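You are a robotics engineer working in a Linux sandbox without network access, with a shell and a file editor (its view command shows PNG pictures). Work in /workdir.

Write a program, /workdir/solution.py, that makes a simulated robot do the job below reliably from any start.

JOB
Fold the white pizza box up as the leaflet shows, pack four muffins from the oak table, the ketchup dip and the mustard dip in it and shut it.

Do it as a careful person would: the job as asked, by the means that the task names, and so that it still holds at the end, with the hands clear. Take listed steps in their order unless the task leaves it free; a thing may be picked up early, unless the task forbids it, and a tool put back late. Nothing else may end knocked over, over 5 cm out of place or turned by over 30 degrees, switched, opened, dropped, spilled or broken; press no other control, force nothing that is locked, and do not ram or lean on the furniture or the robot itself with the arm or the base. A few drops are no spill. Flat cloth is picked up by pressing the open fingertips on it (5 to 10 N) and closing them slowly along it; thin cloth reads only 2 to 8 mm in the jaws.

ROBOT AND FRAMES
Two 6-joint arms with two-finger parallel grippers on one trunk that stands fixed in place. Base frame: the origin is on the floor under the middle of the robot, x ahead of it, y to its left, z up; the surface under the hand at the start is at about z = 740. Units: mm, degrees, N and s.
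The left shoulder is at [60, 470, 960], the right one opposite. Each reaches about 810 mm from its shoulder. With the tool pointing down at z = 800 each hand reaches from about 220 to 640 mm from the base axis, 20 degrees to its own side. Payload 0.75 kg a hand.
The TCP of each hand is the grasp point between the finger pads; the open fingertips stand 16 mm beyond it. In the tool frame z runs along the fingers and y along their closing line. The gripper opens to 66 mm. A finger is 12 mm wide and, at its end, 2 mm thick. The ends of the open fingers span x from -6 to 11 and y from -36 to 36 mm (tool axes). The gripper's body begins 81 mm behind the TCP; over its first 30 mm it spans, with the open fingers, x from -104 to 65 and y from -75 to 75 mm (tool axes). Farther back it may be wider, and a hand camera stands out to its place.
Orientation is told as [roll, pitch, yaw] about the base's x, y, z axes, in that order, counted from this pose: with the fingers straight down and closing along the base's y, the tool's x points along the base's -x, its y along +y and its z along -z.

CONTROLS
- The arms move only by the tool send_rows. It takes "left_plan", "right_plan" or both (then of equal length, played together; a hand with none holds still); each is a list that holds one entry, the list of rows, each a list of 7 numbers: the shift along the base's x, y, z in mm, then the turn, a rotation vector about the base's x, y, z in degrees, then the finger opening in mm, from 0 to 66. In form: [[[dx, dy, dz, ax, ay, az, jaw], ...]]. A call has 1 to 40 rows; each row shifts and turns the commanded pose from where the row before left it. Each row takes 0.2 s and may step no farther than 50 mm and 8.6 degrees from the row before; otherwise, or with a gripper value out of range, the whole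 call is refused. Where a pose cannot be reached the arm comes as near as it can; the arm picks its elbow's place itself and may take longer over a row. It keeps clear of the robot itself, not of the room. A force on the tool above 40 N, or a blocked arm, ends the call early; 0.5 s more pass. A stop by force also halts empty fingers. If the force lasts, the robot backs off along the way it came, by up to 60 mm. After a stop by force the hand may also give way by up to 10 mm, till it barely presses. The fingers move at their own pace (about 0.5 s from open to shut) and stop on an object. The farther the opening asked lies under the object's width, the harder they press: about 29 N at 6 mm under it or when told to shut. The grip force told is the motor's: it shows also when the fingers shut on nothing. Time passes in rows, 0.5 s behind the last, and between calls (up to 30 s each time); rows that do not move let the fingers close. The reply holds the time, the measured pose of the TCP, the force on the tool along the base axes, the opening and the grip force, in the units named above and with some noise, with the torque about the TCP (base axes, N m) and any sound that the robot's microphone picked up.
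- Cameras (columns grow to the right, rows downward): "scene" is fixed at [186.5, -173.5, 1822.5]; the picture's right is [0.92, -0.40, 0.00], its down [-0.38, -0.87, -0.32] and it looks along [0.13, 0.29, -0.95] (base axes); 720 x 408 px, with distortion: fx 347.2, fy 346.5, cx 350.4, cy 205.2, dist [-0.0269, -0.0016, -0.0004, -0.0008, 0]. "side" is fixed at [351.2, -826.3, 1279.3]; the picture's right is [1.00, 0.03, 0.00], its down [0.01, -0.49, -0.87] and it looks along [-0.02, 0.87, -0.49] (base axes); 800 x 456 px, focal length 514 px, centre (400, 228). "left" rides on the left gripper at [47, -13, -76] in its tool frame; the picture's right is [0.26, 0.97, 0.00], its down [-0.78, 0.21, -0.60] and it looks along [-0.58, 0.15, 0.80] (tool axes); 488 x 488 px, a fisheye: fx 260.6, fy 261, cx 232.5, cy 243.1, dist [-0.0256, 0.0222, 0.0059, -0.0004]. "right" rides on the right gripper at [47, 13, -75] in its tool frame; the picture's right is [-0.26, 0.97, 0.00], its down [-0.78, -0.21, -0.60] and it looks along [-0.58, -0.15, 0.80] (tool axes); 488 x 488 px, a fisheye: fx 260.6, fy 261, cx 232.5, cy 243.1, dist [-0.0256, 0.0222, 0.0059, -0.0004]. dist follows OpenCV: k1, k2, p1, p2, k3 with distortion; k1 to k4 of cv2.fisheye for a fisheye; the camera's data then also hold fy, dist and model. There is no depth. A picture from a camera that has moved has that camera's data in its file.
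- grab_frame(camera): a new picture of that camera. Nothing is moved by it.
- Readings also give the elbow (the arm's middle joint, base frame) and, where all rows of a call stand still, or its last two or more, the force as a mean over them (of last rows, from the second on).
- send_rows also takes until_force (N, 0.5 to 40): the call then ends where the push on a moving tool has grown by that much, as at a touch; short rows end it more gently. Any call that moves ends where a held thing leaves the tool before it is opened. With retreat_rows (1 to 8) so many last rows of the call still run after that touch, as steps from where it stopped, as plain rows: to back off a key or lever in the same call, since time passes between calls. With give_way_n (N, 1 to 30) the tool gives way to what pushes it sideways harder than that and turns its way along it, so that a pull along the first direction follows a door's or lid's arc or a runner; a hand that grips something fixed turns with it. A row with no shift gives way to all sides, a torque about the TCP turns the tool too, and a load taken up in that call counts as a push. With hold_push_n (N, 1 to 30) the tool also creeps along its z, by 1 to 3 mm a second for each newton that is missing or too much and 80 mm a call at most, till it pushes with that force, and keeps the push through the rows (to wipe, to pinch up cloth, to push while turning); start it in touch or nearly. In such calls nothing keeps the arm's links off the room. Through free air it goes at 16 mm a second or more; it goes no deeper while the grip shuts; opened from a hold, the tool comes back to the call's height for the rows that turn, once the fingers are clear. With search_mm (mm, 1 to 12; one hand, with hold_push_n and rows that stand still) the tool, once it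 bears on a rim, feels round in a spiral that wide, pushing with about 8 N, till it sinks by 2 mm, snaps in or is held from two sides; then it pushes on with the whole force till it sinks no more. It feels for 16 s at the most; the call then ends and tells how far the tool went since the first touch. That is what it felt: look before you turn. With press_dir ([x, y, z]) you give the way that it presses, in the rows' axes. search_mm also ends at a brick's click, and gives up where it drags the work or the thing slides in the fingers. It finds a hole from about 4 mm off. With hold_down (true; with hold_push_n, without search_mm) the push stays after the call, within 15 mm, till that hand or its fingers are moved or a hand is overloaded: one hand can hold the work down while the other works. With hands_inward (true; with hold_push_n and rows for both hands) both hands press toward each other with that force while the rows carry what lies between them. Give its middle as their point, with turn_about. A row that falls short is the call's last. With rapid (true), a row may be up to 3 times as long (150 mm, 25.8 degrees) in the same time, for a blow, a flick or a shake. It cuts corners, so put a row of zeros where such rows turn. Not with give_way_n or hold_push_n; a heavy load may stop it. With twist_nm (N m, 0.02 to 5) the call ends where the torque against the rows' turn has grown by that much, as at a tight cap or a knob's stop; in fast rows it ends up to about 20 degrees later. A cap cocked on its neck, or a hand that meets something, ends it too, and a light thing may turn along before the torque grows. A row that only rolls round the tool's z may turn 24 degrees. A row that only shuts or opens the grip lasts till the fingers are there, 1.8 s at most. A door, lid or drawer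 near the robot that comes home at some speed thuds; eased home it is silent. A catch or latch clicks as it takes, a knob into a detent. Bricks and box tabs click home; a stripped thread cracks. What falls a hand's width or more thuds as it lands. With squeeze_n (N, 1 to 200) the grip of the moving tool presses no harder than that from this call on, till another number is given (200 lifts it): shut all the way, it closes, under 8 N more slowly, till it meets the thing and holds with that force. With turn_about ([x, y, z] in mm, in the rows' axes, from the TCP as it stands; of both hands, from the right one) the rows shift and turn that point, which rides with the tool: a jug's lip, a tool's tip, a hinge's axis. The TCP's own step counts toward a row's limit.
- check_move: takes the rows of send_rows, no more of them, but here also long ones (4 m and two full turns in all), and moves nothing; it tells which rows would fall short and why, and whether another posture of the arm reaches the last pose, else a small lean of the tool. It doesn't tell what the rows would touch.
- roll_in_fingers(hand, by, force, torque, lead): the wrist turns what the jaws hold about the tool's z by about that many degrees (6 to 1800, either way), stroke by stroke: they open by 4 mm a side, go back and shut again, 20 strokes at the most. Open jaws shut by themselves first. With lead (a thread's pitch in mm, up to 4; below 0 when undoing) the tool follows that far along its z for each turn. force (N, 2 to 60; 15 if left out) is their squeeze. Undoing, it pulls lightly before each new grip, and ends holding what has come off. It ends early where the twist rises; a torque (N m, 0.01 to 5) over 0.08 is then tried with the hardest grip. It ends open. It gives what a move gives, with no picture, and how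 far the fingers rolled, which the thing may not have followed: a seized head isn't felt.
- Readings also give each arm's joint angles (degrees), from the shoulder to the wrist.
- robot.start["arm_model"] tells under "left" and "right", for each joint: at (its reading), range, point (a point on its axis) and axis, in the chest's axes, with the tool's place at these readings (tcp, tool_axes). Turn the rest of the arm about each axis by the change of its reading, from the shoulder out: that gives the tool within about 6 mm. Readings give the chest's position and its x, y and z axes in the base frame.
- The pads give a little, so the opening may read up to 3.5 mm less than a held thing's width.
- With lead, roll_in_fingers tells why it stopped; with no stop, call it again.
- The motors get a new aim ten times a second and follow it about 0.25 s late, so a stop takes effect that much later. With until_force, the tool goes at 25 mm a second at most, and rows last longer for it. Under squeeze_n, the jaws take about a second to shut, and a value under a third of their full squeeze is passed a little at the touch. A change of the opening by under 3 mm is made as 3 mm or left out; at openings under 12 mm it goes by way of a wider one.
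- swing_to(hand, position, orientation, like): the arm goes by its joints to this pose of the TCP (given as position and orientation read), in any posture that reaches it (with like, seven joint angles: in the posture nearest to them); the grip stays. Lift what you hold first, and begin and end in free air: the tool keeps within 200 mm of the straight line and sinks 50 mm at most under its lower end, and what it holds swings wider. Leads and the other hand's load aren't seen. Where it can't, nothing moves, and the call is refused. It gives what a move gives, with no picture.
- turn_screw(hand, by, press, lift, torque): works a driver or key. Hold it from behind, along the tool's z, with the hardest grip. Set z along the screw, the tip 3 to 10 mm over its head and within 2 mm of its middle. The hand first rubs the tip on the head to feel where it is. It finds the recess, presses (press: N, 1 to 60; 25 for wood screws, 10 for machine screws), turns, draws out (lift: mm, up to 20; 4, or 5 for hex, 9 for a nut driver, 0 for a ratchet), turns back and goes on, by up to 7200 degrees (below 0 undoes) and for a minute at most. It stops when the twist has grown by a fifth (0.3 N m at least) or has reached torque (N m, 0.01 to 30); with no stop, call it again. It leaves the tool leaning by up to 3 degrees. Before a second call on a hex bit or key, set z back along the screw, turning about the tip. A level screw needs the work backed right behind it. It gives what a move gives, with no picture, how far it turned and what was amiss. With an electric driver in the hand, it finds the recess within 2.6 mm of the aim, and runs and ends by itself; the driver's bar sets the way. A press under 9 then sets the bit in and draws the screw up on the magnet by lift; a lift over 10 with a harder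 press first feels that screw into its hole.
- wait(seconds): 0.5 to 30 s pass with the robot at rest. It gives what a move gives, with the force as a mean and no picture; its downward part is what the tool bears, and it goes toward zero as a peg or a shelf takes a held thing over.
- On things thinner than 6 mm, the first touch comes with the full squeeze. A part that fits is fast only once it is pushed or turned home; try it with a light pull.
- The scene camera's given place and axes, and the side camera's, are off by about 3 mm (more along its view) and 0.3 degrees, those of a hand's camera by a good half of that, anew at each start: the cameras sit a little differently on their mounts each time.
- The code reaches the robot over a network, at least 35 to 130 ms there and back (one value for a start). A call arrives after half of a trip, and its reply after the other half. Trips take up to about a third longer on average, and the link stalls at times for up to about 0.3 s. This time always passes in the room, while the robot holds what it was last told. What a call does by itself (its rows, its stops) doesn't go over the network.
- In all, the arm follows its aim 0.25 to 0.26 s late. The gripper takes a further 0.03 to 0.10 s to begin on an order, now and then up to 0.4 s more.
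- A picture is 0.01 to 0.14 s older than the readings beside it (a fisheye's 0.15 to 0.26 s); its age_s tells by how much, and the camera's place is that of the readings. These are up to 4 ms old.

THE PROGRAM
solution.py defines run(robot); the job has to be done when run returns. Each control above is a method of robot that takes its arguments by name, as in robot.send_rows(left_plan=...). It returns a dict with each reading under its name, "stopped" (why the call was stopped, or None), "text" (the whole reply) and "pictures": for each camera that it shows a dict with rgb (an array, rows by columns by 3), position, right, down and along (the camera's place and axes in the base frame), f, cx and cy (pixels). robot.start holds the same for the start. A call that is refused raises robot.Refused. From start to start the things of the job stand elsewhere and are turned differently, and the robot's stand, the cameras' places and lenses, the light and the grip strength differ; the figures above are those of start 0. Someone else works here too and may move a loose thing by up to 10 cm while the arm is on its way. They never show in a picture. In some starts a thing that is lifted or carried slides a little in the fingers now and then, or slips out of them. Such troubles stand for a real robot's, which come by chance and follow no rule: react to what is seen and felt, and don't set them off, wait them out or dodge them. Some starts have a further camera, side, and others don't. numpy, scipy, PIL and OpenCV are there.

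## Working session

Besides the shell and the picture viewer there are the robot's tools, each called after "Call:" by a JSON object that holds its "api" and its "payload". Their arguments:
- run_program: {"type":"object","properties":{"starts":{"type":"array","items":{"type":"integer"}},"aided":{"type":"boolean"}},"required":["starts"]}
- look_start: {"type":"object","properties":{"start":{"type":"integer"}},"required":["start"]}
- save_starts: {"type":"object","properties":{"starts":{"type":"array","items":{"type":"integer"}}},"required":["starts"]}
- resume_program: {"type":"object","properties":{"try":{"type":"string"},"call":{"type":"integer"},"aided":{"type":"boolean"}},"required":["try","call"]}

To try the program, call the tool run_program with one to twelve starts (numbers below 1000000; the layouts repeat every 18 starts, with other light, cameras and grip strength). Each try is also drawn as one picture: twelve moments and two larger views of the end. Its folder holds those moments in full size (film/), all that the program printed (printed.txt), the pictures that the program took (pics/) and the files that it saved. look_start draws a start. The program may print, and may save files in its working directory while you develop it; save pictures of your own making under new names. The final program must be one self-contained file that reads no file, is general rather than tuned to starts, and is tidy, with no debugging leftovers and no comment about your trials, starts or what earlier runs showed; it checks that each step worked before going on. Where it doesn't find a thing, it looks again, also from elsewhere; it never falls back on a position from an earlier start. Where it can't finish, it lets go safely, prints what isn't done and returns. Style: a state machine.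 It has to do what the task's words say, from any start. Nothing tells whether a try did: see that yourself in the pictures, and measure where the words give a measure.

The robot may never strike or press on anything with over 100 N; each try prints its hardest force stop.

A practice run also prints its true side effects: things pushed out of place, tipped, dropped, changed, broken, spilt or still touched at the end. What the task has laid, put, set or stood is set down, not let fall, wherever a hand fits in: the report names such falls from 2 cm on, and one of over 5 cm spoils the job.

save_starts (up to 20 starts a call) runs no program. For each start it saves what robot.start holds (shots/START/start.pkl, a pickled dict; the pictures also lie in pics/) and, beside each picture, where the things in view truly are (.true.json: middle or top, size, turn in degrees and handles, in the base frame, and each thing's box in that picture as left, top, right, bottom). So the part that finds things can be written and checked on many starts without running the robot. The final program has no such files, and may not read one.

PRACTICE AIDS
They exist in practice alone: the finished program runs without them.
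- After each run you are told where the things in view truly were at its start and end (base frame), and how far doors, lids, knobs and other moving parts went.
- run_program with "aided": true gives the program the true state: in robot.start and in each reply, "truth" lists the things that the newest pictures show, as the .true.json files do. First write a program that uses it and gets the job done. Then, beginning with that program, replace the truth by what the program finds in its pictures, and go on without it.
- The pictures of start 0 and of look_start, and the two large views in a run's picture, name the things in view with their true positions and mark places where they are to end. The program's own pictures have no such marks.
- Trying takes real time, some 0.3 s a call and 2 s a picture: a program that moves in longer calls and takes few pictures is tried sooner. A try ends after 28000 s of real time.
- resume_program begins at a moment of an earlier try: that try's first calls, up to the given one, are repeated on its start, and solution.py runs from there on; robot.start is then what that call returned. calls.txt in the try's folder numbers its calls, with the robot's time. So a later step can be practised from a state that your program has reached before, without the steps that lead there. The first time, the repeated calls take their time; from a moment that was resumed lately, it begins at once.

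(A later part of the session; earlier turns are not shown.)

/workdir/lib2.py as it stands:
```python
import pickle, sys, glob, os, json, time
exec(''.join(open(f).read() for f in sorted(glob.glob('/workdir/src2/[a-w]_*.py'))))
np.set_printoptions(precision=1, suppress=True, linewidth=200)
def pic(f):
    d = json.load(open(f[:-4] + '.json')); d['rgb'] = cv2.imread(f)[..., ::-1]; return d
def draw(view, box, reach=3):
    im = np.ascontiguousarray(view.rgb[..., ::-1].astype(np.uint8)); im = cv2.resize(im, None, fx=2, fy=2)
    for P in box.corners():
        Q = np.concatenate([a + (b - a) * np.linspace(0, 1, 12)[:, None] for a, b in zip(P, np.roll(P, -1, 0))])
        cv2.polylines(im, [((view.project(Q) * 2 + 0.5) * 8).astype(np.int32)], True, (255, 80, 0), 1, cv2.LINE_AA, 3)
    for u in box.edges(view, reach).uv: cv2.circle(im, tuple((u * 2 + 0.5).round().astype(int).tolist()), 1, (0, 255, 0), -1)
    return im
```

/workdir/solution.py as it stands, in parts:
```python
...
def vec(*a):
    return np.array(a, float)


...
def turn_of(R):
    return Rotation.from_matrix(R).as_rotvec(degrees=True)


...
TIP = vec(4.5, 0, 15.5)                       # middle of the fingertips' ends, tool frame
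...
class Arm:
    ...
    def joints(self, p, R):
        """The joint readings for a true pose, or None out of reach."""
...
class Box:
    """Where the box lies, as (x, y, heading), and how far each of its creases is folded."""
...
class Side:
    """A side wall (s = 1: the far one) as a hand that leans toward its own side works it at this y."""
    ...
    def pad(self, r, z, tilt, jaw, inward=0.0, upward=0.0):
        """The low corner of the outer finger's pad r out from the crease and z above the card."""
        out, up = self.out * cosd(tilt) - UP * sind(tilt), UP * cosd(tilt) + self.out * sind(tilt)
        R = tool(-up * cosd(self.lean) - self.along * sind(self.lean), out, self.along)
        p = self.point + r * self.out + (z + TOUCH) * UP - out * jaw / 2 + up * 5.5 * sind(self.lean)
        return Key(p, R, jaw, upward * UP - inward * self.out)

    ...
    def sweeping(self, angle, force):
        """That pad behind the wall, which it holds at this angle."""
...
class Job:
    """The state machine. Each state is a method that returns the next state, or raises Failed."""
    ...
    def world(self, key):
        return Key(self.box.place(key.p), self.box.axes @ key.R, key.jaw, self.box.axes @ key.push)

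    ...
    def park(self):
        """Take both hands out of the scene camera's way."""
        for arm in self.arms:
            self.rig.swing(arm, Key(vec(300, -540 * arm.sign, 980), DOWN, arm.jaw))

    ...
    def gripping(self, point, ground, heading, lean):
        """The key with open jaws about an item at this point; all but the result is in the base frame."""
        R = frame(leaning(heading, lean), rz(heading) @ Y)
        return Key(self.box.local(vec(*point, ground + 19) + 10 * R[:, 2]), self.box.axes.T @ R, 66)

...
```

```bash
cd /workdir && awk '/== FRONT call/,/== RECOVER call 252/' runs/063_start4/log.txt | cut -c1-230; grep -n "def over" -A28 src/y_exp.py
```

```text
== FRONT call 221 t 574 
 222 L1256 l [0 193 104] off [0.6 1.4 0.3] w60.0 f0 F[8 -6 -2] 
 224 L1256 r [0 -65 100] off [0.5 -0.7 -0.6] w0.0 f25 F[-7 -6 1] 
 226 L1256 
 fit 229 [408.3 22.1 0.2] d [3.3 -0.9 0.2] front 0.3/-0.0 83/84 101/108 366/411
 230 L1256 r [0 -65 8] off [0.2 -0.5 0 ] w0.0 f26 F[-7 -5 4] sideN=85
 231 L1256 r [0 -65 2] off [0.5 -0.8 -1.7] w0.0 f25 F[10 12 24] 
 232 L1259 l [-0 193 8] off [-1.2 0 0 ] w60.0 f0 F[1 -2 4] 
 233 L1260 l [-0 193 1] off [-1.9 0.2 0.2] w59.7 f0 F[-4 3 9] 
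 234 L1261 l [0 186 1] off [-1.3 -1.5 0.2] w61.2 f4 F[-6 15 6] 
 235 L1262 l [0 180 37] off [0 -4.8 2.1] w61.2 f4 F[-1 9 -4] inner=11 rim=12 front=9
 236 L1265 l [-0 65 49] off [1 4.2 5.4] w64.2 f1 F[-6 10 2] inner=1 rim=1 front=84 box [405 20 0 0]
 237 L1265 l [-0 65 49] off [0.9 -0.6 2.9] w64.2 f1 F[-6 10 1] front=89
 238 L1268 l [-0 224 72] off [-0.1 0.2 2.2] w54.0 f0 F[7 -1 -4] front=42
== ROLL call 238 t 609 
 239 L1275 l [-0 224 87] off [0.7 -0.1 0.8] w54.0 f0 F[-4 2 2] 
 241 L1276 
 fit 243 [407.7 19.2 -0.4] d [2.7 -0.8 -0.4] front 43.4/42.4 88/90 376/423
 244 L1278 l [-0 224 60] off [0.6 0.1 1.3] w54.0 f0 F[-6 2 3] 
 245 L1279 l [-0 123 86] off [-0.5 -1.1 -0.3] w53.6 f0 F[-7 6 2] inner=3 rim=3 front=89
 246 L1280 l [-0 79 61] off [-0.8 1.2 -1.9] w54.0 f0 F[-7 5 6] inner=13 rim=58 earNf=103 front=91 earFf=100
 247 L1282 l [-0 80 4] off [1.9 -0.6 2.6] w38.8 f2 F[-7 9 5] inner=84 rim=63 earNf=89 front=88 earFf=89
 248 L1285 l [-0 93 4] off [1.8 0.7 -0.1] w8.4 f28 F[13 -13 -4] inner=116 front=90
 249 L1287 l [-0 93 4] off [1.2 -0.1 2.1] w24.3 f1 F[9 -9 -5] inner=111 rim=60
== TABS call 249 t 629 
 250 L1294 l [-0 93 90] off [0.8 -0.7 4.4] w27.4 f0 F[2 -2 -4] inner=62 rim=34 front=51
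 >> 252 stops so far: 1, the hardest at 50 N
 STOP 252 stopped in row 4 (left hand): the force on the tool passed its limit at 50 N (the readings are from after the stop); the commanded pose is now the mea
 252 L1295 l [-0 93 14] off [1.2 -5.2 42.1] w25.5 f2 F[-2 1 8] inner=75 rim=47 earNf=101 front=48 earFf=102
!! FAILED 252 stopped in row 4 (left hand): the force on the tool passed its limit at 50 N (the readings are from after the stop); the commanded pose is now the measured one 
== RECOVER call 252 t 634 
28:    def over(s, arm, c, top, tilt, force=3):
29-        s.G(arm, [c.pad(c.depth + 8, -1, tilt, 60)], 60)
30-        s.G(arm, [c.at(a, tilt, np.interp(a, (80, 100), (60, 30)), force) for a in range(10, top + 1, 5)] + [c.at(top, tilt, 30, 7)], 50, 'over'); s.rig.wait(20); show(s.rig, s.pose, 'held')
31-        s.G(arm, [c.at(a, tilt, 30, 0) for a in range(top, 90, -10)] + [c.pad(22, 50, tilt, 50), c.pad(30, 90, tilt, 50)], 80, 'free')
32-    def ear(s, arm, sx, sy, top, back, lean=(0, 0), r=43, z=35):
33-        def key(e, jaw, z=z, off=0):
34-            u = vec(-sx * sind(e), sy * cosd(e), 0); n = vec(sx * cosd(e), sy * sind(e), 0)
35-            d = vec(*lean, -1); d = d - (d @ n) * n
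36-            return (vec(sx * 91.5, sy * 93.3, z) + r * u + off * n, tool(d, n, sx * u), jaw)
37-        s.G(arm, [key(0, 60, 95, 10), key(0, 60, z, 10)], 120)
38-        s.G(arm, [key(0, 20, z, 2), key(0, 6), key(0, 0), key(0, 0), key(0, 0)], 50)
39-        s.G(arm, [key(e, 0) for e in range(10, 91, 10)], 80)
40-        s.G(arm, [key(e, 0) for e in (*range(100, top, 10), top, top)], 80); s.rig.wait(20); show(s.rig, s.pose, 'held')
41-        s.G(arm, [key(e, 0) for e in (*range(top, back, -10), back)] + [key(back, 15), key(back, 30), key(back, 30, 95)], 80, 'free')
42-    def chain(s, arm, sy, y, z, tilt, jaw, fy=0, fz=0, x=0, cam=-1):
43-        out = vec(0, sy, 0); n = out * cosd(tilt) - UP * sind(tilt)
44-        T = tool(-out * sind(tilt) - UP * cosd(tilt), n, (cam, 0, 0))
45-        return (vec(x, sy * y, z + 1) - n * jaw / 2, T, jaw, fz * UP - fy * out)
46-    def pin(s, arm, x, y, lean=35, f=20, high=100):
47-        T = tool(vec(0, arm.sign * sind(lean), -cosd(lean)), (0, 1, 0), (-1, 0, 0)); z = 2
48-        s.G(arm, [((x, y, high), T, 0), ((x, y, z + 6), T, 0)], 150); s.G(arm, [((x, y, z), T, 0), ((x, y, z), T, 0, (0, 0, -f))], 20)
49-        s.up[arm] = [((x, y, z), T, 0), ((x, y, high), T, 0)]
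50-    def rise(s, arm, dz=100, jaw=None, to=None):
51-        p, R = arm.pose(arm.aim); p = local(s.pose, p); R = rz(s.pose[2]).T @ R; jaw = arm.jaw if jaw is None else jaw
52-        s.G(arm, [(p, R, jaw), (p + dz * UP, R, jaw)] + ([(to, R, jaw)] if to else []), 120)
53-    def front(x):
54-        L, R = x.L, x.R
55-        c = lambda *a, **k: x.chain(L, 1, *a, **k)
56-        x.G(L, [c(223, 4, 5, 60)], 100)
```

```bash
cd /workdir && sed -n 1,27p src/y_exp.py | cut -c1-260; grep -n "class Crease" -A22 src/*.py | cut -c1-240; grep -n "over(" src/y_exp.py runs/04[2-5]*/solution.py 2>/dev/null | cut -c1-220 | head; ls runs/042_start4
```

```text
class X:
    def __init__(s, robot):
        s.rig, s.pose = restore(robot); s.L, s.R = s.rig.arms; s.up = {}
    def G(s, arm, keys, speed=100, tag=None, **o):
        r = go(s.rig, s.pose, {arm: keys}, speed, **o)
        if tag or r: show(s.rig, s.pose, tag, arm)
    def truth(s):
        for c, y, t in boxtruth(s.rig.reply): s.pose = vec(c[0] + 2.4, c[1] - 0.7, y % 360 - 180)
    def refit(s, *arms, use=None):
        if not s.rig.robot.__class__.__name__ == 'Mock':
            s.pose, n = fit_flat([s.rig.look(a) for a in arms], s.pose, use); say('fit', s.pose, n, boxtruth(s.rig.reply))
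    def hold(s, arm, x, y, lean=27, f=25, jaw=50, high=90, cam=1):
        T = tool(vec(0, arm.sign * sind(lean), -cosd(lean)), (1, 0, 0), (0, -arm.sign * cam, 0)); z = 1.2 + 5.5 * sind(lean)
        s.G(arm, [((x, y, high), T, jaw), ((x, y, z + 6), T, jaw)], 150); s.G(arm, [((x, y, z), T, jaw), ((x, y, z), T, jaw, (0, 0, -f))], 20)
        s.up[arm] = [((x, y, z), T, jaw), ((x, y, high), T, jaw)]
    def release(s, arm, to=None):
        s.G(arm, s.up[arm] + ([(to, *s.up[arm][0][1:])] if to else []), 120)
    def lift(s, arm, c, F=19, top=35, log=False, high=85, gap=7, press=28):
        d = c.depth; other = s.L if arm is s.R else s.R; h = s.up[other][0]
        def both(keys, speed, tag):
            go(s.rig, s.pose, {arm: keys, other: [(*h, -0.45 * k[3] * (1, 1, 0) - press * UP) for k in keys]}, speed)
            if tag: show(s.rig, s.pose, tag, arm, *([other] if log else []))
        s.G(arm, [c.pad(d + gap, high, 5, 50), c.pad(d + gap, 4, 5, 50)], 150)
        s.G(arm, [c.pad(d + gap, -3, 5, 50), c.pad(d + gap, -3, 5, 50, 0, -4)], 15)
        both([c.pad(d, -3, 5, 50, 3, -4), c.pad(d, -3, 5, 50, F, -5)], 15, log and 'in')
        both([c.pad(d * cosd(a), d * sind(a) - 3, 5, 50, F * cosd(a) + 3 * sind(a), min(a - 3, 3) * cosd(a) - F * sind(a)) for a in (1, 2, 4, 6, 8, 10, 12, 15, 18, 21, *range(25, top + 1, 5))], 30, 'lifted')
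        both([c.pad(d * cosd(top), d * sind(top) - 8, 5, 50, 3), c.pad(d + 8, d * sind(top) - 12, 5, 50)], 40, log and 'free')
src/d_fold.py:15:class Crease:
src/d_fold.py-16-    """A level crease as one hand works it: a point on it, the way out to the panel's free edge and how far that is,
src/d_fold.py-17-    and the way along it toward which the hand leans."""
src/d_fold.py-18-
src/d_fold.py-19-    def __init__(self, point, out, depth, side, lean):
src/d_fold.py-20-        self.point, self.out, self.depth, self.side, self.lean = vec(*point, 0), vec(*out, 0), depth, vec(*side, 0), lean
src/d_fold.py-21-
src/d_fold.py-22-    def pad(self, r, z, tilt, jaw, inward=0.0, upward=0.0):
src/d_fold.py-23-        """The pose with the low corner of the outer finger's pad r out from the crease and z above the card."""
src/d_fold.py-24-        out, up = self.out * cosd(tilt) - UP * sind(tilt), UP * cosd(tilt) + self.out * sind(tilt)
src/d_fold.py-25-        R = tool(-up * cosd(self.lean) - self.side * sind(self.lean), out, self.side)
src/d_fold.py-26-        p = self.point + r * self.out + (z + TOUCH) * UP - out * jaw / 2 + up * 5.5 * sind(self.lean)
src/d_fold.py-27-        return p, R, jaw, upward * UP - inward * self.out
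src/d_fold.py-28-
src/d_fold.py-29-    def at(self, angle, tilt, jaw, force):
src/d_fold.py-30-        """The pose in which that pad holds the panel up at this angle."""
src/d_fold.py-31-        slope = max(angle, 90 - tilt)
src/d_fold.py-32-        r = self.depth * cosd(angle) + 1.5 * sind(angle) - 11 * cosd(slope)
src/d_fold.py-33-        z = self.depth * sind(angle) - 1.5 * cosd(angle) - 11 * sind(slope) - 1.5
src/d_fold.py-34-        return self.pad(r, max(z, -1.5), tilt, jaw, force * sind(slope), force * cosd(slope))
src/y_exp.py:28:    def over(s, arm, c, top, tilt, force=3):
runs/042_start4/solution.py:722:    def over(s, arm, c, top, tilt, force=3):
runs/042_start4/solution.py:761:    x.over(L, Crease((91.5, 75), (1, 0), 57.3, (0, 1), 30), 145, 10)
runs/042_start4/solution.py:765:    x.over(R, Crease((-91.5, -70), (-1, 0), 57.3, (0, -1), 15), 145, 10)
runs/043_start4/solution.py:722:    def over(s, arm, c, top, tilt, force=3):
runs/044_start4/solution.py:722:    def over(s, arm, c, top, tilt, force=3):
runs/045_start4/solution.py:722:    def over(s, arm, c, top, tilt, force=3):
runs/045_start4/solution.py:777:    x.over(L, Crease((91.5, 75), (1, 0), 57.3, (0, 1), 30), 145, 10)
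runs/045_start4/solution.py:781:    x.over(R, Crease((-91.5, -70), (-1, 0), 57.3, (0, -1), 15), 145, 10)
calls.txt
film
film.png
log.txt
pics
printed.txt
solution.py
state.pkl
```

```bash
cd /workdir && sed -n 722,727p runs/042_start4/solution.py | cut -c1-260; sed -n 755,775p runs/042_start4/solution.py | cut -c1-200; cut -c1-250 runs/042_start4/log.txt | head -30; echo; sed -n 722,727p runs/045_start4/solution.py | cut -c1-260; grep -E "over|held|free" runs/045_start4/log.txt | cut -c1-250 | head -8
```

```text
    def over(s, arm, c, top, tilt, force=3):
        s.G(arm, [c.pad(c.depth + 8, -1, tilt, 60)], 60)
        s.G(arm, [c.at(a, tilt, np.interp(a, (80, 100), (60, 30)), force) for a in range(10, top + 1, 5)] + [c.at(top, tilt, 30, 8)], 50, 'over'); s.rig.wait(20); show(s.rig, s.pose, 'held')
        s.G(arm, [c.at(a, tilt, 30, 0) for a in range(top, 90, -10)] + [c.pad(22, 50, tilt, 50), c.pad(30, 90, tilt, 50)], 80, 'free')
    def ear(s, arm, sx, sy, top, back, lean=(0, 0), r=43, z=35):
        def key(e, jaw, z=z, off=0):
        x.G(L, [c(205, 38, 20, 66, 4), c(195, 40, 35, 66, 2), c(180, 40, 40, 66, 1), c(160, 40, 40, 66, 1), c(140, 42, 35, 66, 1), c(120, 45, 25, 66, 2), c(105, 45, 12, 66, 3), c(98, 45, 5, 66, 3)], 4
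def run(robot):
    x = X(robot); L, R = x.L, x.R
    x.G(L, [((125, 150, 110), tool((0, -.4, -1), (1, 0, 0), (0, 1, 0)), 50)])
    x.hold(R, -45, 30)
    x.lift(L, Crease((91.5, 40), (1, 0), 57.3, (0, 1), 27), F=17); x.truth()
    x.over(L, Crease((91.5, 75), (1, 0), 57.3, (0, 1), 30), 145, 10)
    x.release(R, (-125, -40, 90)); x.truth()
    x.hold(L, 35, 10, high=100)
    x.lift(R, Crease((-91.5, 0), (-1, 0), 57.3, (0, -1), 20), F=17, gap=3); x.truth()
    x.over(R, Crease((-91.5, -70), (-1, 0), 57.3, (0, -1), 15), 145, 10)
    x.release(L); x.truth(); x.hold(L, 0, 130)
    x.ear(R, -1, -1, 155, 90); x.truth()
    x.ear(R, 1, -1, 155, 90, lean=(0.1, 0.2))
    x.release(L); x.truth()
    x.hold(R, 0, -175, high=100, jaw=60)
    x.ear(L, -1, 1, 140, 80); x.truth()
    x.ear(L, 1, 1, 140, 80, lean=(0.1, 0)); x.truth()
    x.G(L, [x.chain(L, 1, 225, 100, 5, 60)])
    x.release(R); x.pin(R, 0, -65, f=25); x.truth()
    x.front()
lifted  {'left side': 37.4} ([-2.0, 1.0, -1.0], 0, 0)
      left aim [113.8  40.   35.5] -y [85. 42. 39.] +y [136.5  41.   34.9] w 51.7 f 7.1 F [26.6 -6.2  2.6]
over  {'left front ear': -10.5, 'left side': 140.9} ([-2.0, -0.0, -1.0], 0, 0)
      left aim [40.1 75.  32.6] -y [24.5 75.5 37.5] +y [54.9 75.2 32.5] w 30.8 f 1.3 F [ 8.5 -1.8 12.3]
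held  {'left front ear': -37.6, 'left side': 149.2} ([-3.0, -0.0, -1.0], 0, 0)
free  {'left front ear': -18.5, 'left side': 88.9} ([-3.0, -0.0, -1.0], 0, 0)
      left aim [97.4 75.  98. ] -y [ 73.6  75.8 104.3] +y [123.4  75.9  95.8] w 50.5 f 0.1 F [ 0.8 -0.6 -5.1]
lifted  {'right side': 32.7, 'left side': 88.8, 'left front ear': -18.5, 'left back ear': -18.5} ([-2.0, 1.0, -1.0], 0, 0)
      right aim [-113.7    0.    34.9] -y [-87.   -2.6  34.3] +y [-139.2   -2.3   30. ] w 52.4 f 7.0 F [-17.    1.2  -0.9]
over  {'left side': 88.8, 'right back ear': -14.4, 'right side': 142.4, 'left front ear': -18.5, 'left back ear': -18.5} ([-2.0, 1.0, -1.0], 0, 0)
      right aim [-39.9 -70.   31.3] -y [-23.  -69.9  35.7] +y [-53.3 -69.8  30.3] w 30.8 f 1.6 F [-7.8 -4.4 11.9]
held  {'left side': 88.8, 'right back ear': -26.2, 'right side': 145.8, 'left front ear': -18.5, 'left back ear': -18.4} ([-2.0, 1.0, -1.0], 0, 0)
free  {'left side': 88.8, 'right back ear': -11.9, 'right side': 86.9, 'left front ear': -18.5, 'left back ear': -18.4} ([-2.0, 1.0, -1.0], 0, 0)
      right aim [-97.1 -70.   96.7] -y [-71.4 -70.7 101.2] +y [-121.1  -70.8   92.3] w 50.5 f 0.1 F [-0.4 -0.9 -6. ]
grip  {'wall top': 0.9, 'right front ear': -11.9, 'left front ear': -18.4} ([-1.0, -0.0, 0.0], 0, 0)
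      right aim [ -91.5 -136.3   35. ] -y [ -91.7 -137.7   36.1] +y [ -89.8 -137.7   36.1] w 1.9 f 32.6 F [-6.4 -9.2  1.6]
ear 90  {'wall top': 0.9, 'right back ear': 89.2, 'right front ear': -11.9, 'left front ear': -18.4, 'right side': 90.0} ([-1.0, -0.0, -1.0], 0, 0)
      right aim [-48.5 -93.3  35. ] -y [-46.4 -95.2  35.9] +y [-46.4 -93.3  35.9] w 1.9 f 33.2 F [-6.8 -9.8  3.8]
ear top  {'wall top': 0.9, 'right back ear': 154.4, 'right side': 89.5, 'right front ear': -11.9, 'left front ear': -18.4} ([-1.0, -0.0, 0.0], 0, 0)
      right aim [-73.3 -54.3  35. ] -y [-70.8 -54.4  36.3] +y [-72.5 -53.6  36.3] w 1.9 f 32.8 F [-3.3 -9.3  0.2]
free  {'wall top': 0.9, 'right back ear': 80.7, 'right front ear': -11.9, 'left front ear': -18.4, 'right side': 87.2} ([-1.0, -0.0, 0.0], 0, 0)
      right aim [-48.5 -93.3  95. ] -y [ -48.1 -110.    95.9] +y [-47.9 -80.4  96.1] w 29.6 f 0.0 F [-2.1 -0.8 -4.5]
grip  {'wall top': 0.9, 'right front ear': -11.9, 'left front ear': -18.4, 'back wall': -1.2} ([-2.0, 2.0, 1.0], 0, 1)
      right aim [  91.5 -136.3   35. ] -y [  93.9 -139.5   31.6] +y [  92.  -139.5   31.6] w 1.9 f 33.6 F [13.1  9.2 -0.8]
ear 90  {'left back ear': 88.8, 'wall top': 0.9, 'right front ear': -11.9, 'left front ear': -18.4, 'left side': 83.5} ([-2.0, 2.0, 0.0], 1, 0)
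      right aim [ 48.5 -93.3  35. ] -y [ 47.8 -93.4  34.6] +y [ 47.7 -91.5  34.6] w 1.9 f 33.5 F [-8.7 -9.6  0.4]
ear top  {'left back ear': 151.3, 'wall top': 0.9, 'left side': 85.2, 'right front ear': -11.9, 'left front ear': -18.4} ([-4.0, 1.0, 0.0], 0, 0)
      right aim [ 73.3 -54.3  35. ] -y [ 66.2 -49.   31.8] +y [ 68.2 -48.   31.8] w 2.3 f 33.4 F [ 4.4  8.8 -0.5]
free  {'wall top': 0.9, 'left back ear': 79.3, 'right front ear': -11.9, 'left front ear': -18.4, 'left side': 88.8} ([-2.0, 1.0, 0.0], 0, 0)
      right aim [ 48.5 -93.3  95. ] -y [  49.1 -108.6   95.9] +y [ 49.  -78.6  96. ] w 30.0 f 0.1 F [-0.6 -0.5 -5.3]

    def over(s, arm, c, top, tilt, force=3):
        s.G(arm, [c.pad(c.depth + 8, -1, tilt, 60)], 60)
        s.G(arm, [c.at(a, tilt, np.interp(a, (80, 100), (60, 30)), force) for a in range(10, top + 1, 5)] + [c.at(top, tilt, 30, 7)], 50, 'over'); s.rig.wait(20); show(s.rig, s.pose, 'held')
        s.G(arm, [c.at(a, tilt, 30, 0) for a in range(top, 90, -10)] + [c.pad(22, 50, tilt, 50), c.pad(30, 90, tilt, 50)], 80, 'free')
    def ear(s, arm, sx, sy, top, back, lean=(0, 0), r=43, z=35):
        def key(e, jaw, z=z, off=0):
over  {'left front ear': -8.3, 'left side': 139.8} ([-3.0, -0.0, -1.0], 0, 0)
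held  {'left front ear': -27.9, 'left side': 147.0} ([-3.0, -0.0, -1.0], 0, 0)
free  {'left front ear': -13.1, 'left side': 87.7} ([-3.0, -0.0, -1.0], 0, 0)
over  {'left side': 87.6, 'right back ear': -10.4, 'right side': 140.6, 'left front ear': -13.1, 'left back ear': -13.1} ([-2.0, 2.0, -1.0], 0, 0)
held  {'left side': 87.6, 'right back ear': -22.3, 'right side': 144.4, 'left front ear': -13.1, 'left back ear': -13.1} ([-2.0, 2.0, -1.0], 1, 0)
free  {'left side': 87.6, 'right back ear': -9.3, 'right side': 86.0, 'left front ear': -13.1, 'left back ear': -13.1} ([-2.0, 2.0, -1.0], 1, 0)
held  {'wall top': 0.8, 'right back ear': 150.2, 'right side': 88.6, 'right front ear': -9.3, 'left front ear': -13.0} ([-2.0, 1.0, 0.0], 0, 0)
free  {'wall top': 0.8, 'right back ear': 89.9, 'right front ear': -9.3, 'left front ear': -13.0, 'right side': 86.3} ([-2.0, 1.0, 0.0], 0, 0)
```

```bash
cd /workdir && for s in 9 16; do awk '/== NEAR_SIDE/,/== BACK_EARS/' runs/063_start$s/log.txt | grep -v "stops so far" | grep -vE "L1176|L1177|L1178|L1201|L1199|L1197" | cut -c1-200 | head -48; echo; done
```

```text
== NEAR_SIDE call 139 t 268 
 fit 147 [392.3 22.1 -0.4] d [-0.7 -1.9 -0.4] sideN 0.6/0.3 136/169 109/111 285/326
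 148 L1179 l [35 10 10] off [-0.6 2 -1.1] w50.4 f0 F[1 1 3] 
 149 L1179 l [35 10 4] off [-1.3 2 -0.5] w50.3 f0 F[4 -4 28] 
 150 L1186 r [-128 0 9] off [-1.2 -0.8 -0 ] w50.4 f0 F[1 2 4] 
 151 L1187 r [-128 0 2] off [-2.3 -1.9 0 ] w50.4 f0 F[1 2 13] 
 152 L1188 l [35 10 4] off [-1.3 2.1 -0.5] w50.4 f0 F[13 -3 28] r [-124 0 2] off [2.4 -3.2 -0.3] w53.4 f10 F[-24 -10 3] 
 STOP 153 stopped in row 13 (left hand): the force on the tool passed its limit at 40 N (the readings are from after the stop); the commanded pose is now the me
 153 L1189 l [35 10 4] off [-0.1 2.7 -0.1] w50.4 f0 F[1 -0 0] r [-114 -0 35] off [-0.1 -1.3 -0.2] w49.5 f0 F[-0 0 1] sideN=12 box [395 24 0 0]
!! FAILED 153 stopped in row 13 (left hand): the force on the tool passed its limit at 40 N (the readings are from after the stop); the commanded pose is now the measured one 
== RECOVER call 153 t 288 
 154 L1155 l [35 13 4] off [0.1 0.1 0.1] w58.2 f0 F[1 -1 1] 
 155 L1155 l [35 54 84] off [-1.5 1.2 -1.7] w58.2 f0 F[9 -7 -4] 
 156 L1155 l [35 54 150] off [-0 2.2 0.3] w58.2 f0 F[-0 0 -6] 
 157 L1155 r [-114 -1 35] off [1.1 -1.1 -0.8] w57.6 f0 F[1 1 1] 
 158 L1155 r [-121 -32 119] off [0.1 -2.8 -7.8] w57.6 f0 F[4 9 -3] 
 159 L1155 r [-121 -32 150] off [0.4 -4.5 -7.8] w57.6 f0 F[-0 0 -6] 
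 fit 162 [393.7 22.3 -0.7] d [-0.3 -1.7 -0.7] 402/435
== NEAR_SIDE call 162 t 300 
 fit 170 [393 22.5 -0.5] d [-1 -1.5 -0.5] sideN 12.5/12.3 129/163 109/111 279/325
 171 L1179 l [35 10 10] off [-3.1 1.4 1.8] w49.3 f0 F[3 -3 1] 
 172 L1179 l [35 10 4] off [-4.1 1.9 -0.6] w49.1 f0 F[-5 3 28] 
 >> 173 right hand out of reach, approached as far as the arm can: row 9 (row 9: the arm would meet the robot's body; short by 4.0 mm and 0.0 degrees)
 173 L1194 r [-127 -70 7] off [-0.4 7.7 11.3] w57.6 f0 F[1 2 5] 
 174 L1195 r [-40 -70 31] off [4.8 3.8 7.1] w29.8 f0 F[-4 -5 -1] 
 175 L1196 
 fit 181 [394.2 21.4 -0.8] d [-0.8 -1.6 -0.8] sideN 12.5/12.3 135/170 138/165 279/339
!! FAILED 181 the side does not stay upright 
== RECOVER call 181 t 355 
 182 L1155 l [34 11 100] off [0.7 -0.5 4.6] w57.3 f0 F[1 0 -5] 
 183 L1155 l [34 52 180] off [0.6 0.3 -0.7] w57.3 f0 F[8 -7 -2] 
 184 L1155 l [34 52 180] off [0.4 0.6 -0.2] w57.3 f0 F[9 -7 -1] 
 185 L1155 r [-98 -69 97] off [1.3 10.8 17.3] w57.5 f0 F[1 1 -5] 
 186 L1155 r [-113 -93 182] off [-1.3 10.7 12.9] w57.5 f0 F[-1 1 -6] 
 187 L1155 r [-113 -93 182] off [-1.3 10.8 13.4] w57.5 f0 F[1 -1 -5] 
 fit 190 [393.8 21.4 -0.7] d [-1.2 -1.6 -0.7] 414/438
== NEAR_SIDE call 190 t 368 
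 fit 198 [394 21.4 -0.8] d [-1 -1.6 -0.8] sideN 12.1/12.3 130/165 95/128 281/325
 199 L1179 l [35 10 10] off [0.5 2.2 -0.6] w51.4 f0 F[2 -2 3] 
 200 L1179 l [35 10 4] off [-0.3 3 -0.6] w51.1 f0 F[5 -4 30] 
 >> 201 right hand out of reach, approached as far as the arm can: row 9 (row 9: the arm would meet the robot's body; short by 5.0 mm and 0.0 degrees)
 201 L1194 r [-127 -70 7] off [-2.1 9.5 11 ] w57.5 f0 F[1 3 5] 
 202 L1195 r [-40 -70 31] off [4 4.1 7.6] w29.8 f0 F[-3 -6 -0] 
 203 L1196 
 fit 209 [394.1 21.3 -0.7] d [-0.9 -1.7 -0.7] sideN 12.4/12.3 131/171 137/164 282/337
!! FAILED 209 the side does not stay upright 
== RECOVER call 209 t 423 
 210 L1155 l [35 10 100] off [1.7 0.9 3.6] w59.3 f0 F[2 -2 -4] 

== NEAR_SIDE call 216 t 385 
 fit 224 [390 19.8 0.3] d [-3 0.8 0.3] sideN 0.4/0.1 135/170 110/112 312/362
 225 L1179 l [35 10 10] off [-2.1 1.9 0.9] w49.6 f0 F[2 -3 3] 
 226 L1179 l [35 10 4] off [-1.5 2 -1.2] w49.6 f0 F[9 -8 27] 
 227 L1186 r [-128 0 9] off [0.7 1 0.1] w50.0 f0 F[2 4 2] 
 228 L1187 r [-128 -0 2] off [0.8 0.4 -0.8] w50.0 f0 F[3 4 15] 
 STOP 229 stopped in row 6 (left hand): the force on the tool passed its limit at 40 N (the readings are from after the stop); the commanded pose is now the mea
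 229 L1188 l [35 10 4] off [-1.4 2.3 -0.5] w49.6 f0 F[-3 5 3] r [-124 0 2] off [2.4 -1.4 -0.5] w50.4 f1 F[-1 -0 4] 
!! FAILED 229 stopped in row 6 (left hand): the force on the tool passed its limit at 40 N (the readings are from after the stop); the commanded pose is now the measured one 
== RECOVER call 229 t 400 
 230 L1155 l [34 12 3] off [-0 -0.3 0.3] w57.6 f0 F[-4 4 1] box [395 19 0 0]
 231 L1155 l [34 53 83] off [-2.7 0.6 -3.4] w57.6 f0 F[6 -7 -4] 
 232 L1155 l [34 53 150] off [-1.4 0.8 -3.5] w57.6 f0 F[-1 -0 -5] 
 233 L1155 r [-122 -1 2] off [1.5 0.5 0.3] w58.0 f0 F[0 -1 -1] 
 234 L1155 r [-129 -32 86] off [1.1 -0.9 -3.5] w58.0 f0 F[4 9 -3] 
 235 L1155 r [-129 -32 150] off [0.5 -2.1 -2.5] w58.0 f0 F[-1 -1 -5] 
 fit 238 [391.6 19.8 0.1] d [-3.4 0.8 0.1] 410/438
== NEAR_SIDE call 238 t 413 
 fit 246 [391.1 19.5 0.1] d [-3.9 0.5 0.1] sideN 0.1/0.0 138/173 108/109 309/354
 247 L1179 l [35 10 10] off [-0.6 0.9 -0.5] w51.6 f0 F[1 -2 2] 
 248 L1179 l [35 10 4] off [-1.6 1.6 -1.4] w51.6 f0 F[8 -8 27] 
 249 L1186 r [-128 -0 9] off [1 0.5 1.2] w48.8 f0 F[2 3 4] 
 250 L1187 r [-128 0 2] off [0.3 -0.8 -0.7] w48.8 f0 F[3 4 8] 
 STOP 251 stopped in row 6 (left hand): the force on the tool passed its limit at 40 N (the readings are from after the stop); the commanded pose is now the mea
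 251 L1188 l [35 10 4] off [-1.7 2.3 -0.3] w51.2 f0 F[-4 6 2] r [-124 0 2] off [1.7 -1.8 -0.3] w49.2 f0 F[1 2 1] 
!! FAILED 251 stopped in row 6 (left hand): the force on the tool passed its limit at 40 N (the readings are from after the stop); the commanded pose is now the measured one 
== RECOVER call 251 t 436 
 252 L1155 l [33 12 3] off [0.1 -0.2 0.2] w59.2 f0 F[-4 5 1] 
 253 L1155 l [33 53 84] off [-1.3 -0.2 -4.3] w59.2 f0 F[7 -7 -3] 
 254 L1155 l [33 53 150] off [-0.2 0.6 -2.2] w59.2 f0 F[-0 -0 -5] 
 255 L1155 r [-122 -2 2] off [1.4 0.3 0.3] w57.2 f0 F[-0 -1 0] 
 256 L1155 r [-130 -32 86] off [0.9 -1.6 -3.7] w57.2 f0 F[5 10 -4] 
 257 L1155 r [-130 -32 150] off [1.8 -4 -4.8] w57.2 f0 F[-0 -1 -5] 
 fit 260 [392.6 19.8 -0 ] d [-3.4 0.8 -0 ] 413/438
== NEAR_SIDE call 260 t 448 
 fit 268 [392.2 19.6 0 ] d [-3.8 0.6 0 ] sideN 0.1/0.1 136/171 110/111 306/361
 269 L1179 l [35 10 10] off [-0.8 1.4 0.1] w50.4 f0 F[1 -1 2] 
 270 L1179 l [35 10 4] off [-1.3 1.9 -1.2] w50.4 f0 F[10 -8 27] 
 271 L1186 r [-128 -0 9] off [-0.5 -2 -0.2] w51.2 f0 F[2 3 2] 
 272 L1187 r [-128 -0 2] off [-1.6 -3.2 -0.8] w51.2 f0 F[-2 -6 12] 
 273 L1188 l [35 10 4] off [-1.4 1.8 -1.4] w50.0 f0 F[18 -7 30] r [-124 0 2] off [2.9 -2.4 -0.7] w51.6 f9 F[-21 -6 7] 
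 274 L1189 l [35 10 4] off [-1.6 2 -1.3] w50.0 f0 F[14 -6 28] r [-114 0 35] off [0.7 -2.7 -4.3] w52.4 f6 F[-17 -1 -1] sideN=31
 275 L1191 l [35 10 4] off [-2 2.7 -1.2] w50.0 f0 F[-4 1 24] r [-132 0 26] off [-0.6 -0.6 1.1] w50.4 f0 F[6 12 -5] sideN=10
 276 L1194 r [-127 -70 7] off [0.2 0.2 -0.1] w60.0 f0 F[3 9 -4] 
 277 L1195 r [-40 -70 31] off [2.8 -4.8 2.4] w30.4 f2 F[-11 -12 7] earNb=-12 sideN=141 box [397 20 0 0]
 278 L1196 
 fit 284 [394.1 21.4 0.4] d [-3.9 0.4 0.4] sideN 82.7/83.2 127/160 132/189 291/369
== BACK_EARS call 284 t 512 
```

```bash
cd /workdir && cat mock2.py | cut -c1-250; grep -n "def " clr.py | cut -c1-160
```

```text
"""Dry run of the job with ideal arms: reach and clearances.  python3 mock2.py [x ...]"""
exec(open('/workdir/lib2.py').read())
from scipy.spatial import cKDTree
m = open('/workdir/mock.py').read(); exec(m[m.index('def boxpts'):m.index('class Mock')])
def dry(x, start=4, dy=0, dth=0, items=None, pose=None, first='FAR_SIDE', quiet=False):
    st = pickle.load(open(f'/workdir/shots/{start}/start.pkl', 'rb'))
    class Robot:
        class Refused(Exception): pass
    r = Robot(); r.start = st; job = Job(r); rig = job.rig; seen = set(); stats = dict(n=0, t=0)
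    job.goal = vec(x, 20, 0); job.edge = 230; job.box = Box(pose if pose is not None else job.goal + (0, dy, dth))
    job.items = items or [Item('muffin', vec(*p)) for p in ((606, 378), (495, 370), (330, 407), (416, 418))] + [Item('ketchup', vec(380, -469)), Item('mustard', vec(643, -231))]
    class T:
        def room(s, xy): return np.minimum(np.minimum(480 - xy[:, 1], xy[:, 1] + 590), 600 - xy[:, 0])
    job.table = T()
    def where():
        f = sys._getframe(); out = []
        while f:
            if f.f_code.co_name in Job.__dict__ and f.f_code.co_name not in ('go', 'go_both'): out.append('%s:%d' % (f.f_code.co_name, f.f_lineno))
            f = f.f_back
        return ' '.join(out[::-1])
    def play(aims, **o):
        worst = dict(hands=999, table=999, platform=999); Q = []; stats['n'] += 1
        for k in range(len(next(iter(aims.values())))):
            C = []; stats['t'] += 0.2
            for a in rig.arms:
                if a in aims: a.row(*aims[a][k]); a.q = a.aim; a.width = a.jaw; Q.append(a.aim)
                p, R = a.pose(a.aim); H = hand(a.jaw, a.sign); P = H @ R.T + p; C.append(P)
                worst['table'] = min(worst['table'], P[H[:, 2] < -20, 2].min() - 740)
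                worst['platform'] = min(worst['platform'], np.hypot(np.maximum(P[:, 0] - 145, 0), np.maximum(P[:, 2] - 830, 0)).min())
            if k % 2 == 0: worst['hands'] = min(worst['hands'], cKDTree(C[0][::3]).query(C[1][::3])[0].min())
        bad = {k: round(v) for k, v in worst.items() if v < dict(hands=25, table=5, platform=15)[k]}; Q = np.array(Q)
        if Q[:, 4].min() < 12 or Q[:, 4].max() > 118: bad['j5'] = (round(Q[:, 4].min()), round(Q[:, 4].max()))
        if Q[:, 2].min() < 30: bad['j3'] = round(Q[:, 2].min())
        if np.abs(Q[:, 5]).max() > 163: bad['j6'] = round(np.abs(Q[:, 5]).max())
        if 'approach' not in where() and len(aims) == 1 and np.ptp(Q[:, 5]) > 175: bad['spin'] = round(np.ptp(Q[:, 5]))
        if bad and not quiet: print('  ', where(), bad)
    def swing(arm, key):
        aim = arm.joints(key.p, key.R); globals()['check'](aim is not None, 'cannot reach swing'); arm.restart(aim); arm.q = aim
    def chk(c, t):
        if not c and 'reach' in t: print('   FAIL', where(), t); raise Failed(t)
    globals()['check'] = chk; rig.play = play; rig.swing = swing; rig.wait = lambda s: stats.update(t=stats['t'] + s); rig.look = lambda a=None: None
    job.locate = lambda *a, **k: None
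    pick = job.pick
    def picking(arm, item): globals()['find_items'] = lambda *a: [Item(item.kind, item.point.copy())]; return pick(arm, item)
    job.pick = picking; job.park(); state = State[first]
    if first == 'FAR_SIDE': job.align()  if not job.off_goal((4, 10, 2)) else None
    try:
        while state is not State.DONE and not (first != 'FAR_SIDE' and state is State.FAR_SIDE):
            if state in WORK: job.stage = state
            state = getattr(job, state.name.lower())()
    except Failed: pass
    print(x, dy, dth, state.name, stats['n'], round(stats['t']))
    return job
if __name__ == '__main__':
    for x in sys.argv[1:] or ['392']: dry(float(x))
6:m = open('/workdir/mock.py').read(); exec(m[m.index('def boxpts'):m.index('class Mock')])
8:def ideal():
13:def cloud(angles, skip=()):
22:def hp(arm, key): return hand(key[2], arm.sign) @ key[1].T + key[0]
23:def gap(A, B): return round(float(cKDTree(A).query(B)[0].min()), 1)
24:def q_of(arm, key, pose): 
26:def chain(sy, y, z, tilt, jaw, x=0, cam=-1):
```

View /workdir/runs/063_start9/film.png

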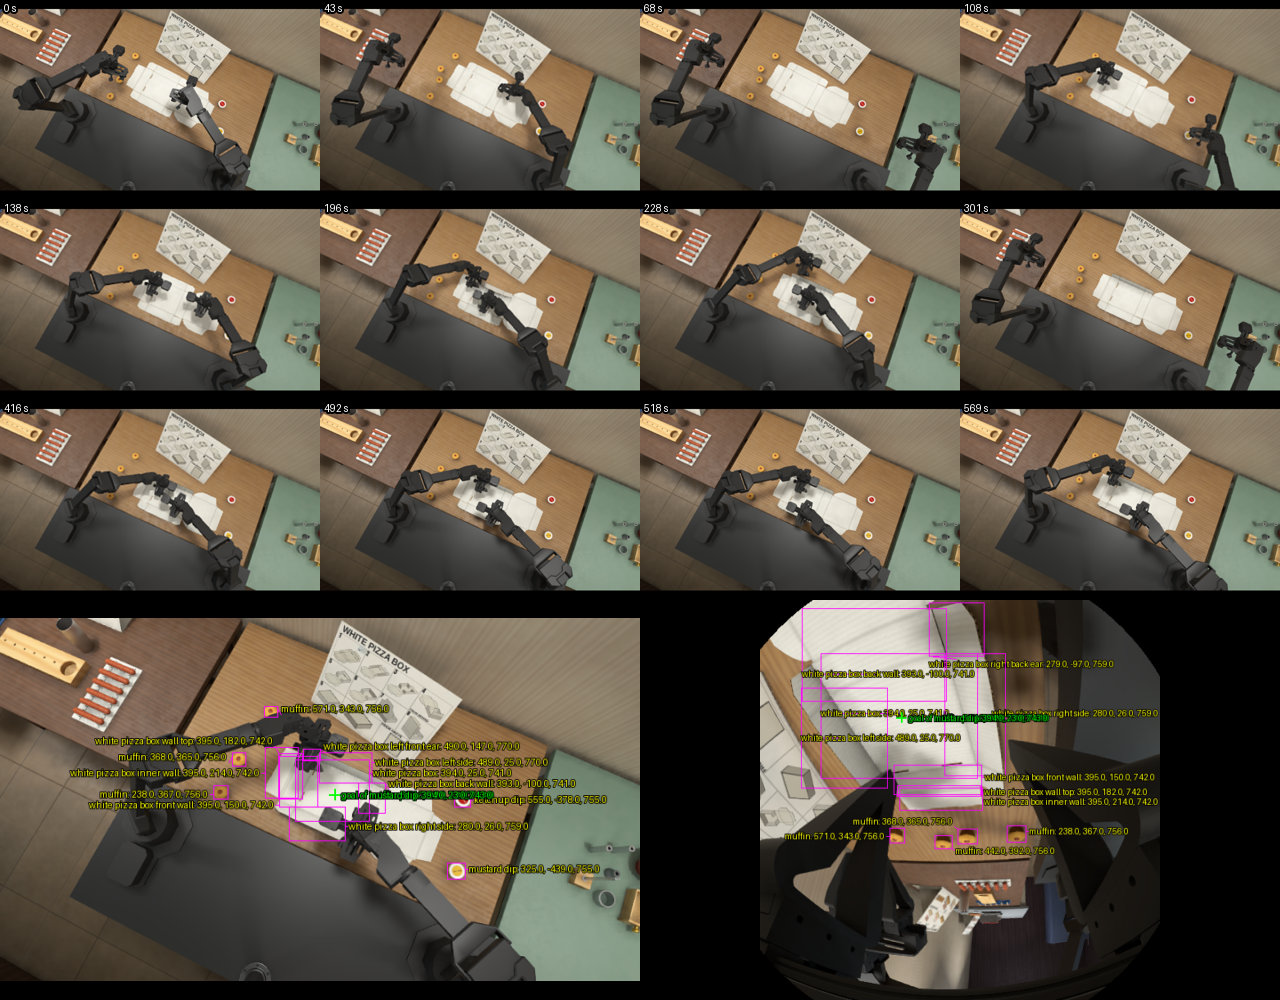

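```bash
cd /workdir && grep -n "def boxpts" -A22 mock.py | cut -c1-220; cat > tmp/probe.py <<'E'

import pickle
def run(robot):
    job = Job(robot); rig = job.rig; out = []; log = open('log.txt', 'w')
    def ok(arm, p, R):
        q = arm.joints(p, R)
        if q is None: return None
        p0, R0 = arm.cmd
        hi = vec(400, p[1], 900)
        def row(a, b): return [*((b[0] - b[1] @ TIP) - (a[0] - a[1] @ TIP)).tolist(), *turn_of(b[1] @ a[1].T).tolist(), jaw]
        rows = [row((p0, R0), (hi, R)), row((hi, R), (vec(400, p[1], p[2]), R)), row((vec(400, p[1], p[2]), R), (p, R))]
        r = robot.check_move(**{arm.name + '_plan': [rows]})
        return r['text']
    job.park()
    box = Box((392, 20, 0)); job.box = box
    cases = []
    for name, key in (('sweep', Side(-1, -70, 15).sweeping(10, 0)), ('lift', Side(-1, 0, 20).pad(61, -3, 5, 50)), ('lifthigh', Side(-1, 0, 20).pad(61, 90, 5, 50)), ('lift35', Side(-1, 0, 20).pad(65, 20, 5, 50))):
        cases.append((name, job.right, job.world(key)))
    for arm in job.arms:
        for y, lean, hd, z in ((270, 5, -48, 740), (270, 5, 0, 740), (270, 5, -90, 740), (270, 20, -48, 740), (270, 5, -48, 790), (270, 5, -48, 840), (200, 5, -110, 740), (150, 20, -90, 740), (400, 5, -20, 740))[:9 if arm is job.left else 3]:
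            cases.append(('grip %d %d %d %d' % (y, lean, hd, z), arm, job.world(job.gripping((250, -y * arm.sign), z, -hd * arm.sign, lean))))
    for name, arm, key in cases:
        jaw = float(key.jaw); lo, hi = 130.0, 330.0; last = ''
        for _ in range(8):
            m = (lo + hi) / 2; t = ok(arm, vec(m, *key.p[1:]), key.R)
            if t is None or 'short' in t and 'body' in t or 'short by' in t: lo = m; last = t
            else: hi = m
        out.append((name, arm.name, hi, key.p, key.R, key.jaw, last)); print(name, arm.name, round(hi, 1), key.p.round(), str(last)[:200].replace('\n', '|'), file=log, flush=True)
    pickle.dump(out, open('probe.pkl', 'wb'))
E
cat src2/[a-w]_*.py tmp/probe.py > solution.py && python3 -m py_compile solution.py
```

```text
7:def boxpts(lo, hi, d=8):
8-    g = np.stack(np.meshgrid(*[np.linspace(a, b, int((b - a) / d) + 2) for a, b in zip(lo, hi)]), -1).reshape(-1, 3)
9-    return g[((g == lo) | (g == hi)).any(1)]
10-def hand(width, sign):
11-    P = [boxpts((-33, -76, -108), (35, 76, -78)), boxpts((40, 13 * sign - 18, -100), (66, 13 * sign + 18, -72)), boxpts((-108, -23, -145), (-30, 23, -100)), boxpts((-30, -30, -230), (30, 30, -108))]
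12-    P = [p - TIP for p in P]
13-    for s in (1, -1):
14-        for part in finger_parts(width, s):
15-            a, b = np.triu_indices(len(part), 1); t = np.linspace(0, 1, 12)[:, None, None]
16-            P.append((part[a] * t + part[b] * (1 - t)).reshape(-1, 3))
17-    return np.concatenate(P)
18-class Mock:
19-    class Refused(Exception): pass
20-    def __init__(s):
21-        s.pose0, ds = pickle.loads(base64.b64decode(G['STATE']))[:2]
22-        s.arms = {}
23-        for d in ds:
24-            a = Arm.__new__(Arm); a.__dict__.update(d); s.arms[a.name] = a
25-        s.t = 0; s.n = 0; s.rig = None; s.worst = {}
26-    def reply(s):
27-        r = dict(time_s=s.t, stopped=None, text='', truth=[], pictures={})
28-        for a in s.rig.arms:
29-            p, R = a.links(a.aim)[2:]
```

Call:
{"api": "run_program", "payload": {"starts": [9], "aided": true}}

```text
start 9: the program ran to its end; ended at 13 s after 124 calls; force stops 0; side effects: none; picture: runs/064_start9/film.png
truly, at the start (base frame, mm): white pizza box middle [429.0, 92.0, 741.0], turned 176.0 degrees; muffin middle [238.0, 367.0, 756.0], turned -42.0 degrees; white pizza box inside top [429.0, 90.0, 743.0], turned 176.0 degrees; muffin middle [571.0, 343.0, 756.0], turned 78.0 degrees; muffin middle [442.0, 392.0, 756.0], turned 61.0 degrees; muffin middle [368.0, 365.0, 756.0], turned 8.0 degrees; ketchup dip middle [501.0, -332.0, 755.0], turned -119.0 degrees; mustard dip middle [326.0, -380.0, 755.0], turned 131.0 degrees; white pizza box right back ear middle [301.0, -22.0, 741.0], turned to 0.0 degrees (shut 90.0, open 0.0); white pizza box back wall middle [421.0, -33.0, 741.0], turned to -0.0 degrees (shut 90.0, open 0.0); white pizza box right lid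 wing middle [303.0, -149.0, 741.0], turned to 0.0 degrees (shut 90.0, open 0.0); white pizza box lid middle [412.0, -153.0, 741.0], turned to 0.0 degrees (shut 90.0, open 0.0); white pizza box right front ear middle [318.0, 223.0, 741.0], turned to -0.0 degrees (shut 90.0, open 0.0); white pizza box right side middle [309.0, 100.0, 741.0], turned to 0.0 degrees (shut 90.0, open 0.0); white pizza box inner wall middle [442.0, 280.0, 741.0], turned to -0.0 degrees (shut 90.0, open 0.0); white pizza box wall top middle [440.0, 249.0, 741.0], turned to -0.0 degrees (shut 90.0, open 0.0)
truly, at the end (base frame, mm): white pizza box middle [429.0, 92.0, 741.0], turned 176.0 degrees; muffin middle [238.0, 367.0, 756.0], turned -42.0 degrees; white pizza box inside top [429.0, 90.0, 743.0], turned 176.0 degrees; muffin middle [571.0, 343.0, 756.0], turned 78.0 degrees; muffin middle [442.0, 392.0, 756.0], turned 61.0 degrees; muffin middle [368.0, 365.0, 756.0], turned 8.0 degrees; ketchup dip middle [501.0, -332.0, 755.0], turned -119.0 degrees; mustard dip middle [326.0, -380.0, 755.0], turned 131.0 degrees; spindle middle [475.0, -830.0, 824.0], turned -90.0 degrees; white pizza box lid flap middle [405.0, -268.0, 741.0], turned to 0.0 degrees (shut 90.0, open 0.0); white pizza box inner wall middle [442.0, 280.0, 741.0], turned to -0.0 degrees (shut 90.0, open 0.0); white pizza box right front ear middle [318.0, 223.0, 741.0], turned to -0.0 degrees (shut 90.0, open 0.0); white pizza box wall top middle [440.0, 249.0, 741.0], turned to -0.0 degrees (shut 90.0, open 0.0); spindle holder middle [475.0, -830.0, 754.0], turned -90.0 degrees; white pizza box front wall middle [438.0, 217.0, 741.0], turned to -0.0 degrees (shut 90.0, open 0.0)
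truly, parts that move: white pizza box right back ear turns from 90 (shut) to 0 (open) degrees: 0 at the start, 0 to 0 on the way, 0 at the end; white pizza box back wall turns from 90 (shut) to 0 (open) degrees: -0 at the start, -0 to -0 on the way, -0 at the end; white pizza box right lid wing turns from 90 (shut) to 0 (open) degrees: 0 at the start, 0 to 0 on the way, 0 at the end; white pizza box lid turns from 90 (shut) to 0 (open) degrees: 0 at the start, 0 to 0 on the way, 0 at the end; white pizza box right front ear turns from 90 (shut) to 0 (open) degrees: -0 at the start, -0 to -0 on the way, -0 at the end; white pizza box right side turns from 90 (shut) to 0 (open) degrees: 0 at the start, 0 to 0 on the way, 0 at the end; white pizza box inner wall turns from 90 (shut) to 0 (open) degrees: -0 at the start, -0 to -0 on the way, -0 at the end; white pizza box wall top turns from 90 (shut) to 0 (open) degrees: -0 at the start, -0 to -0 on the way, -0 at the end
```

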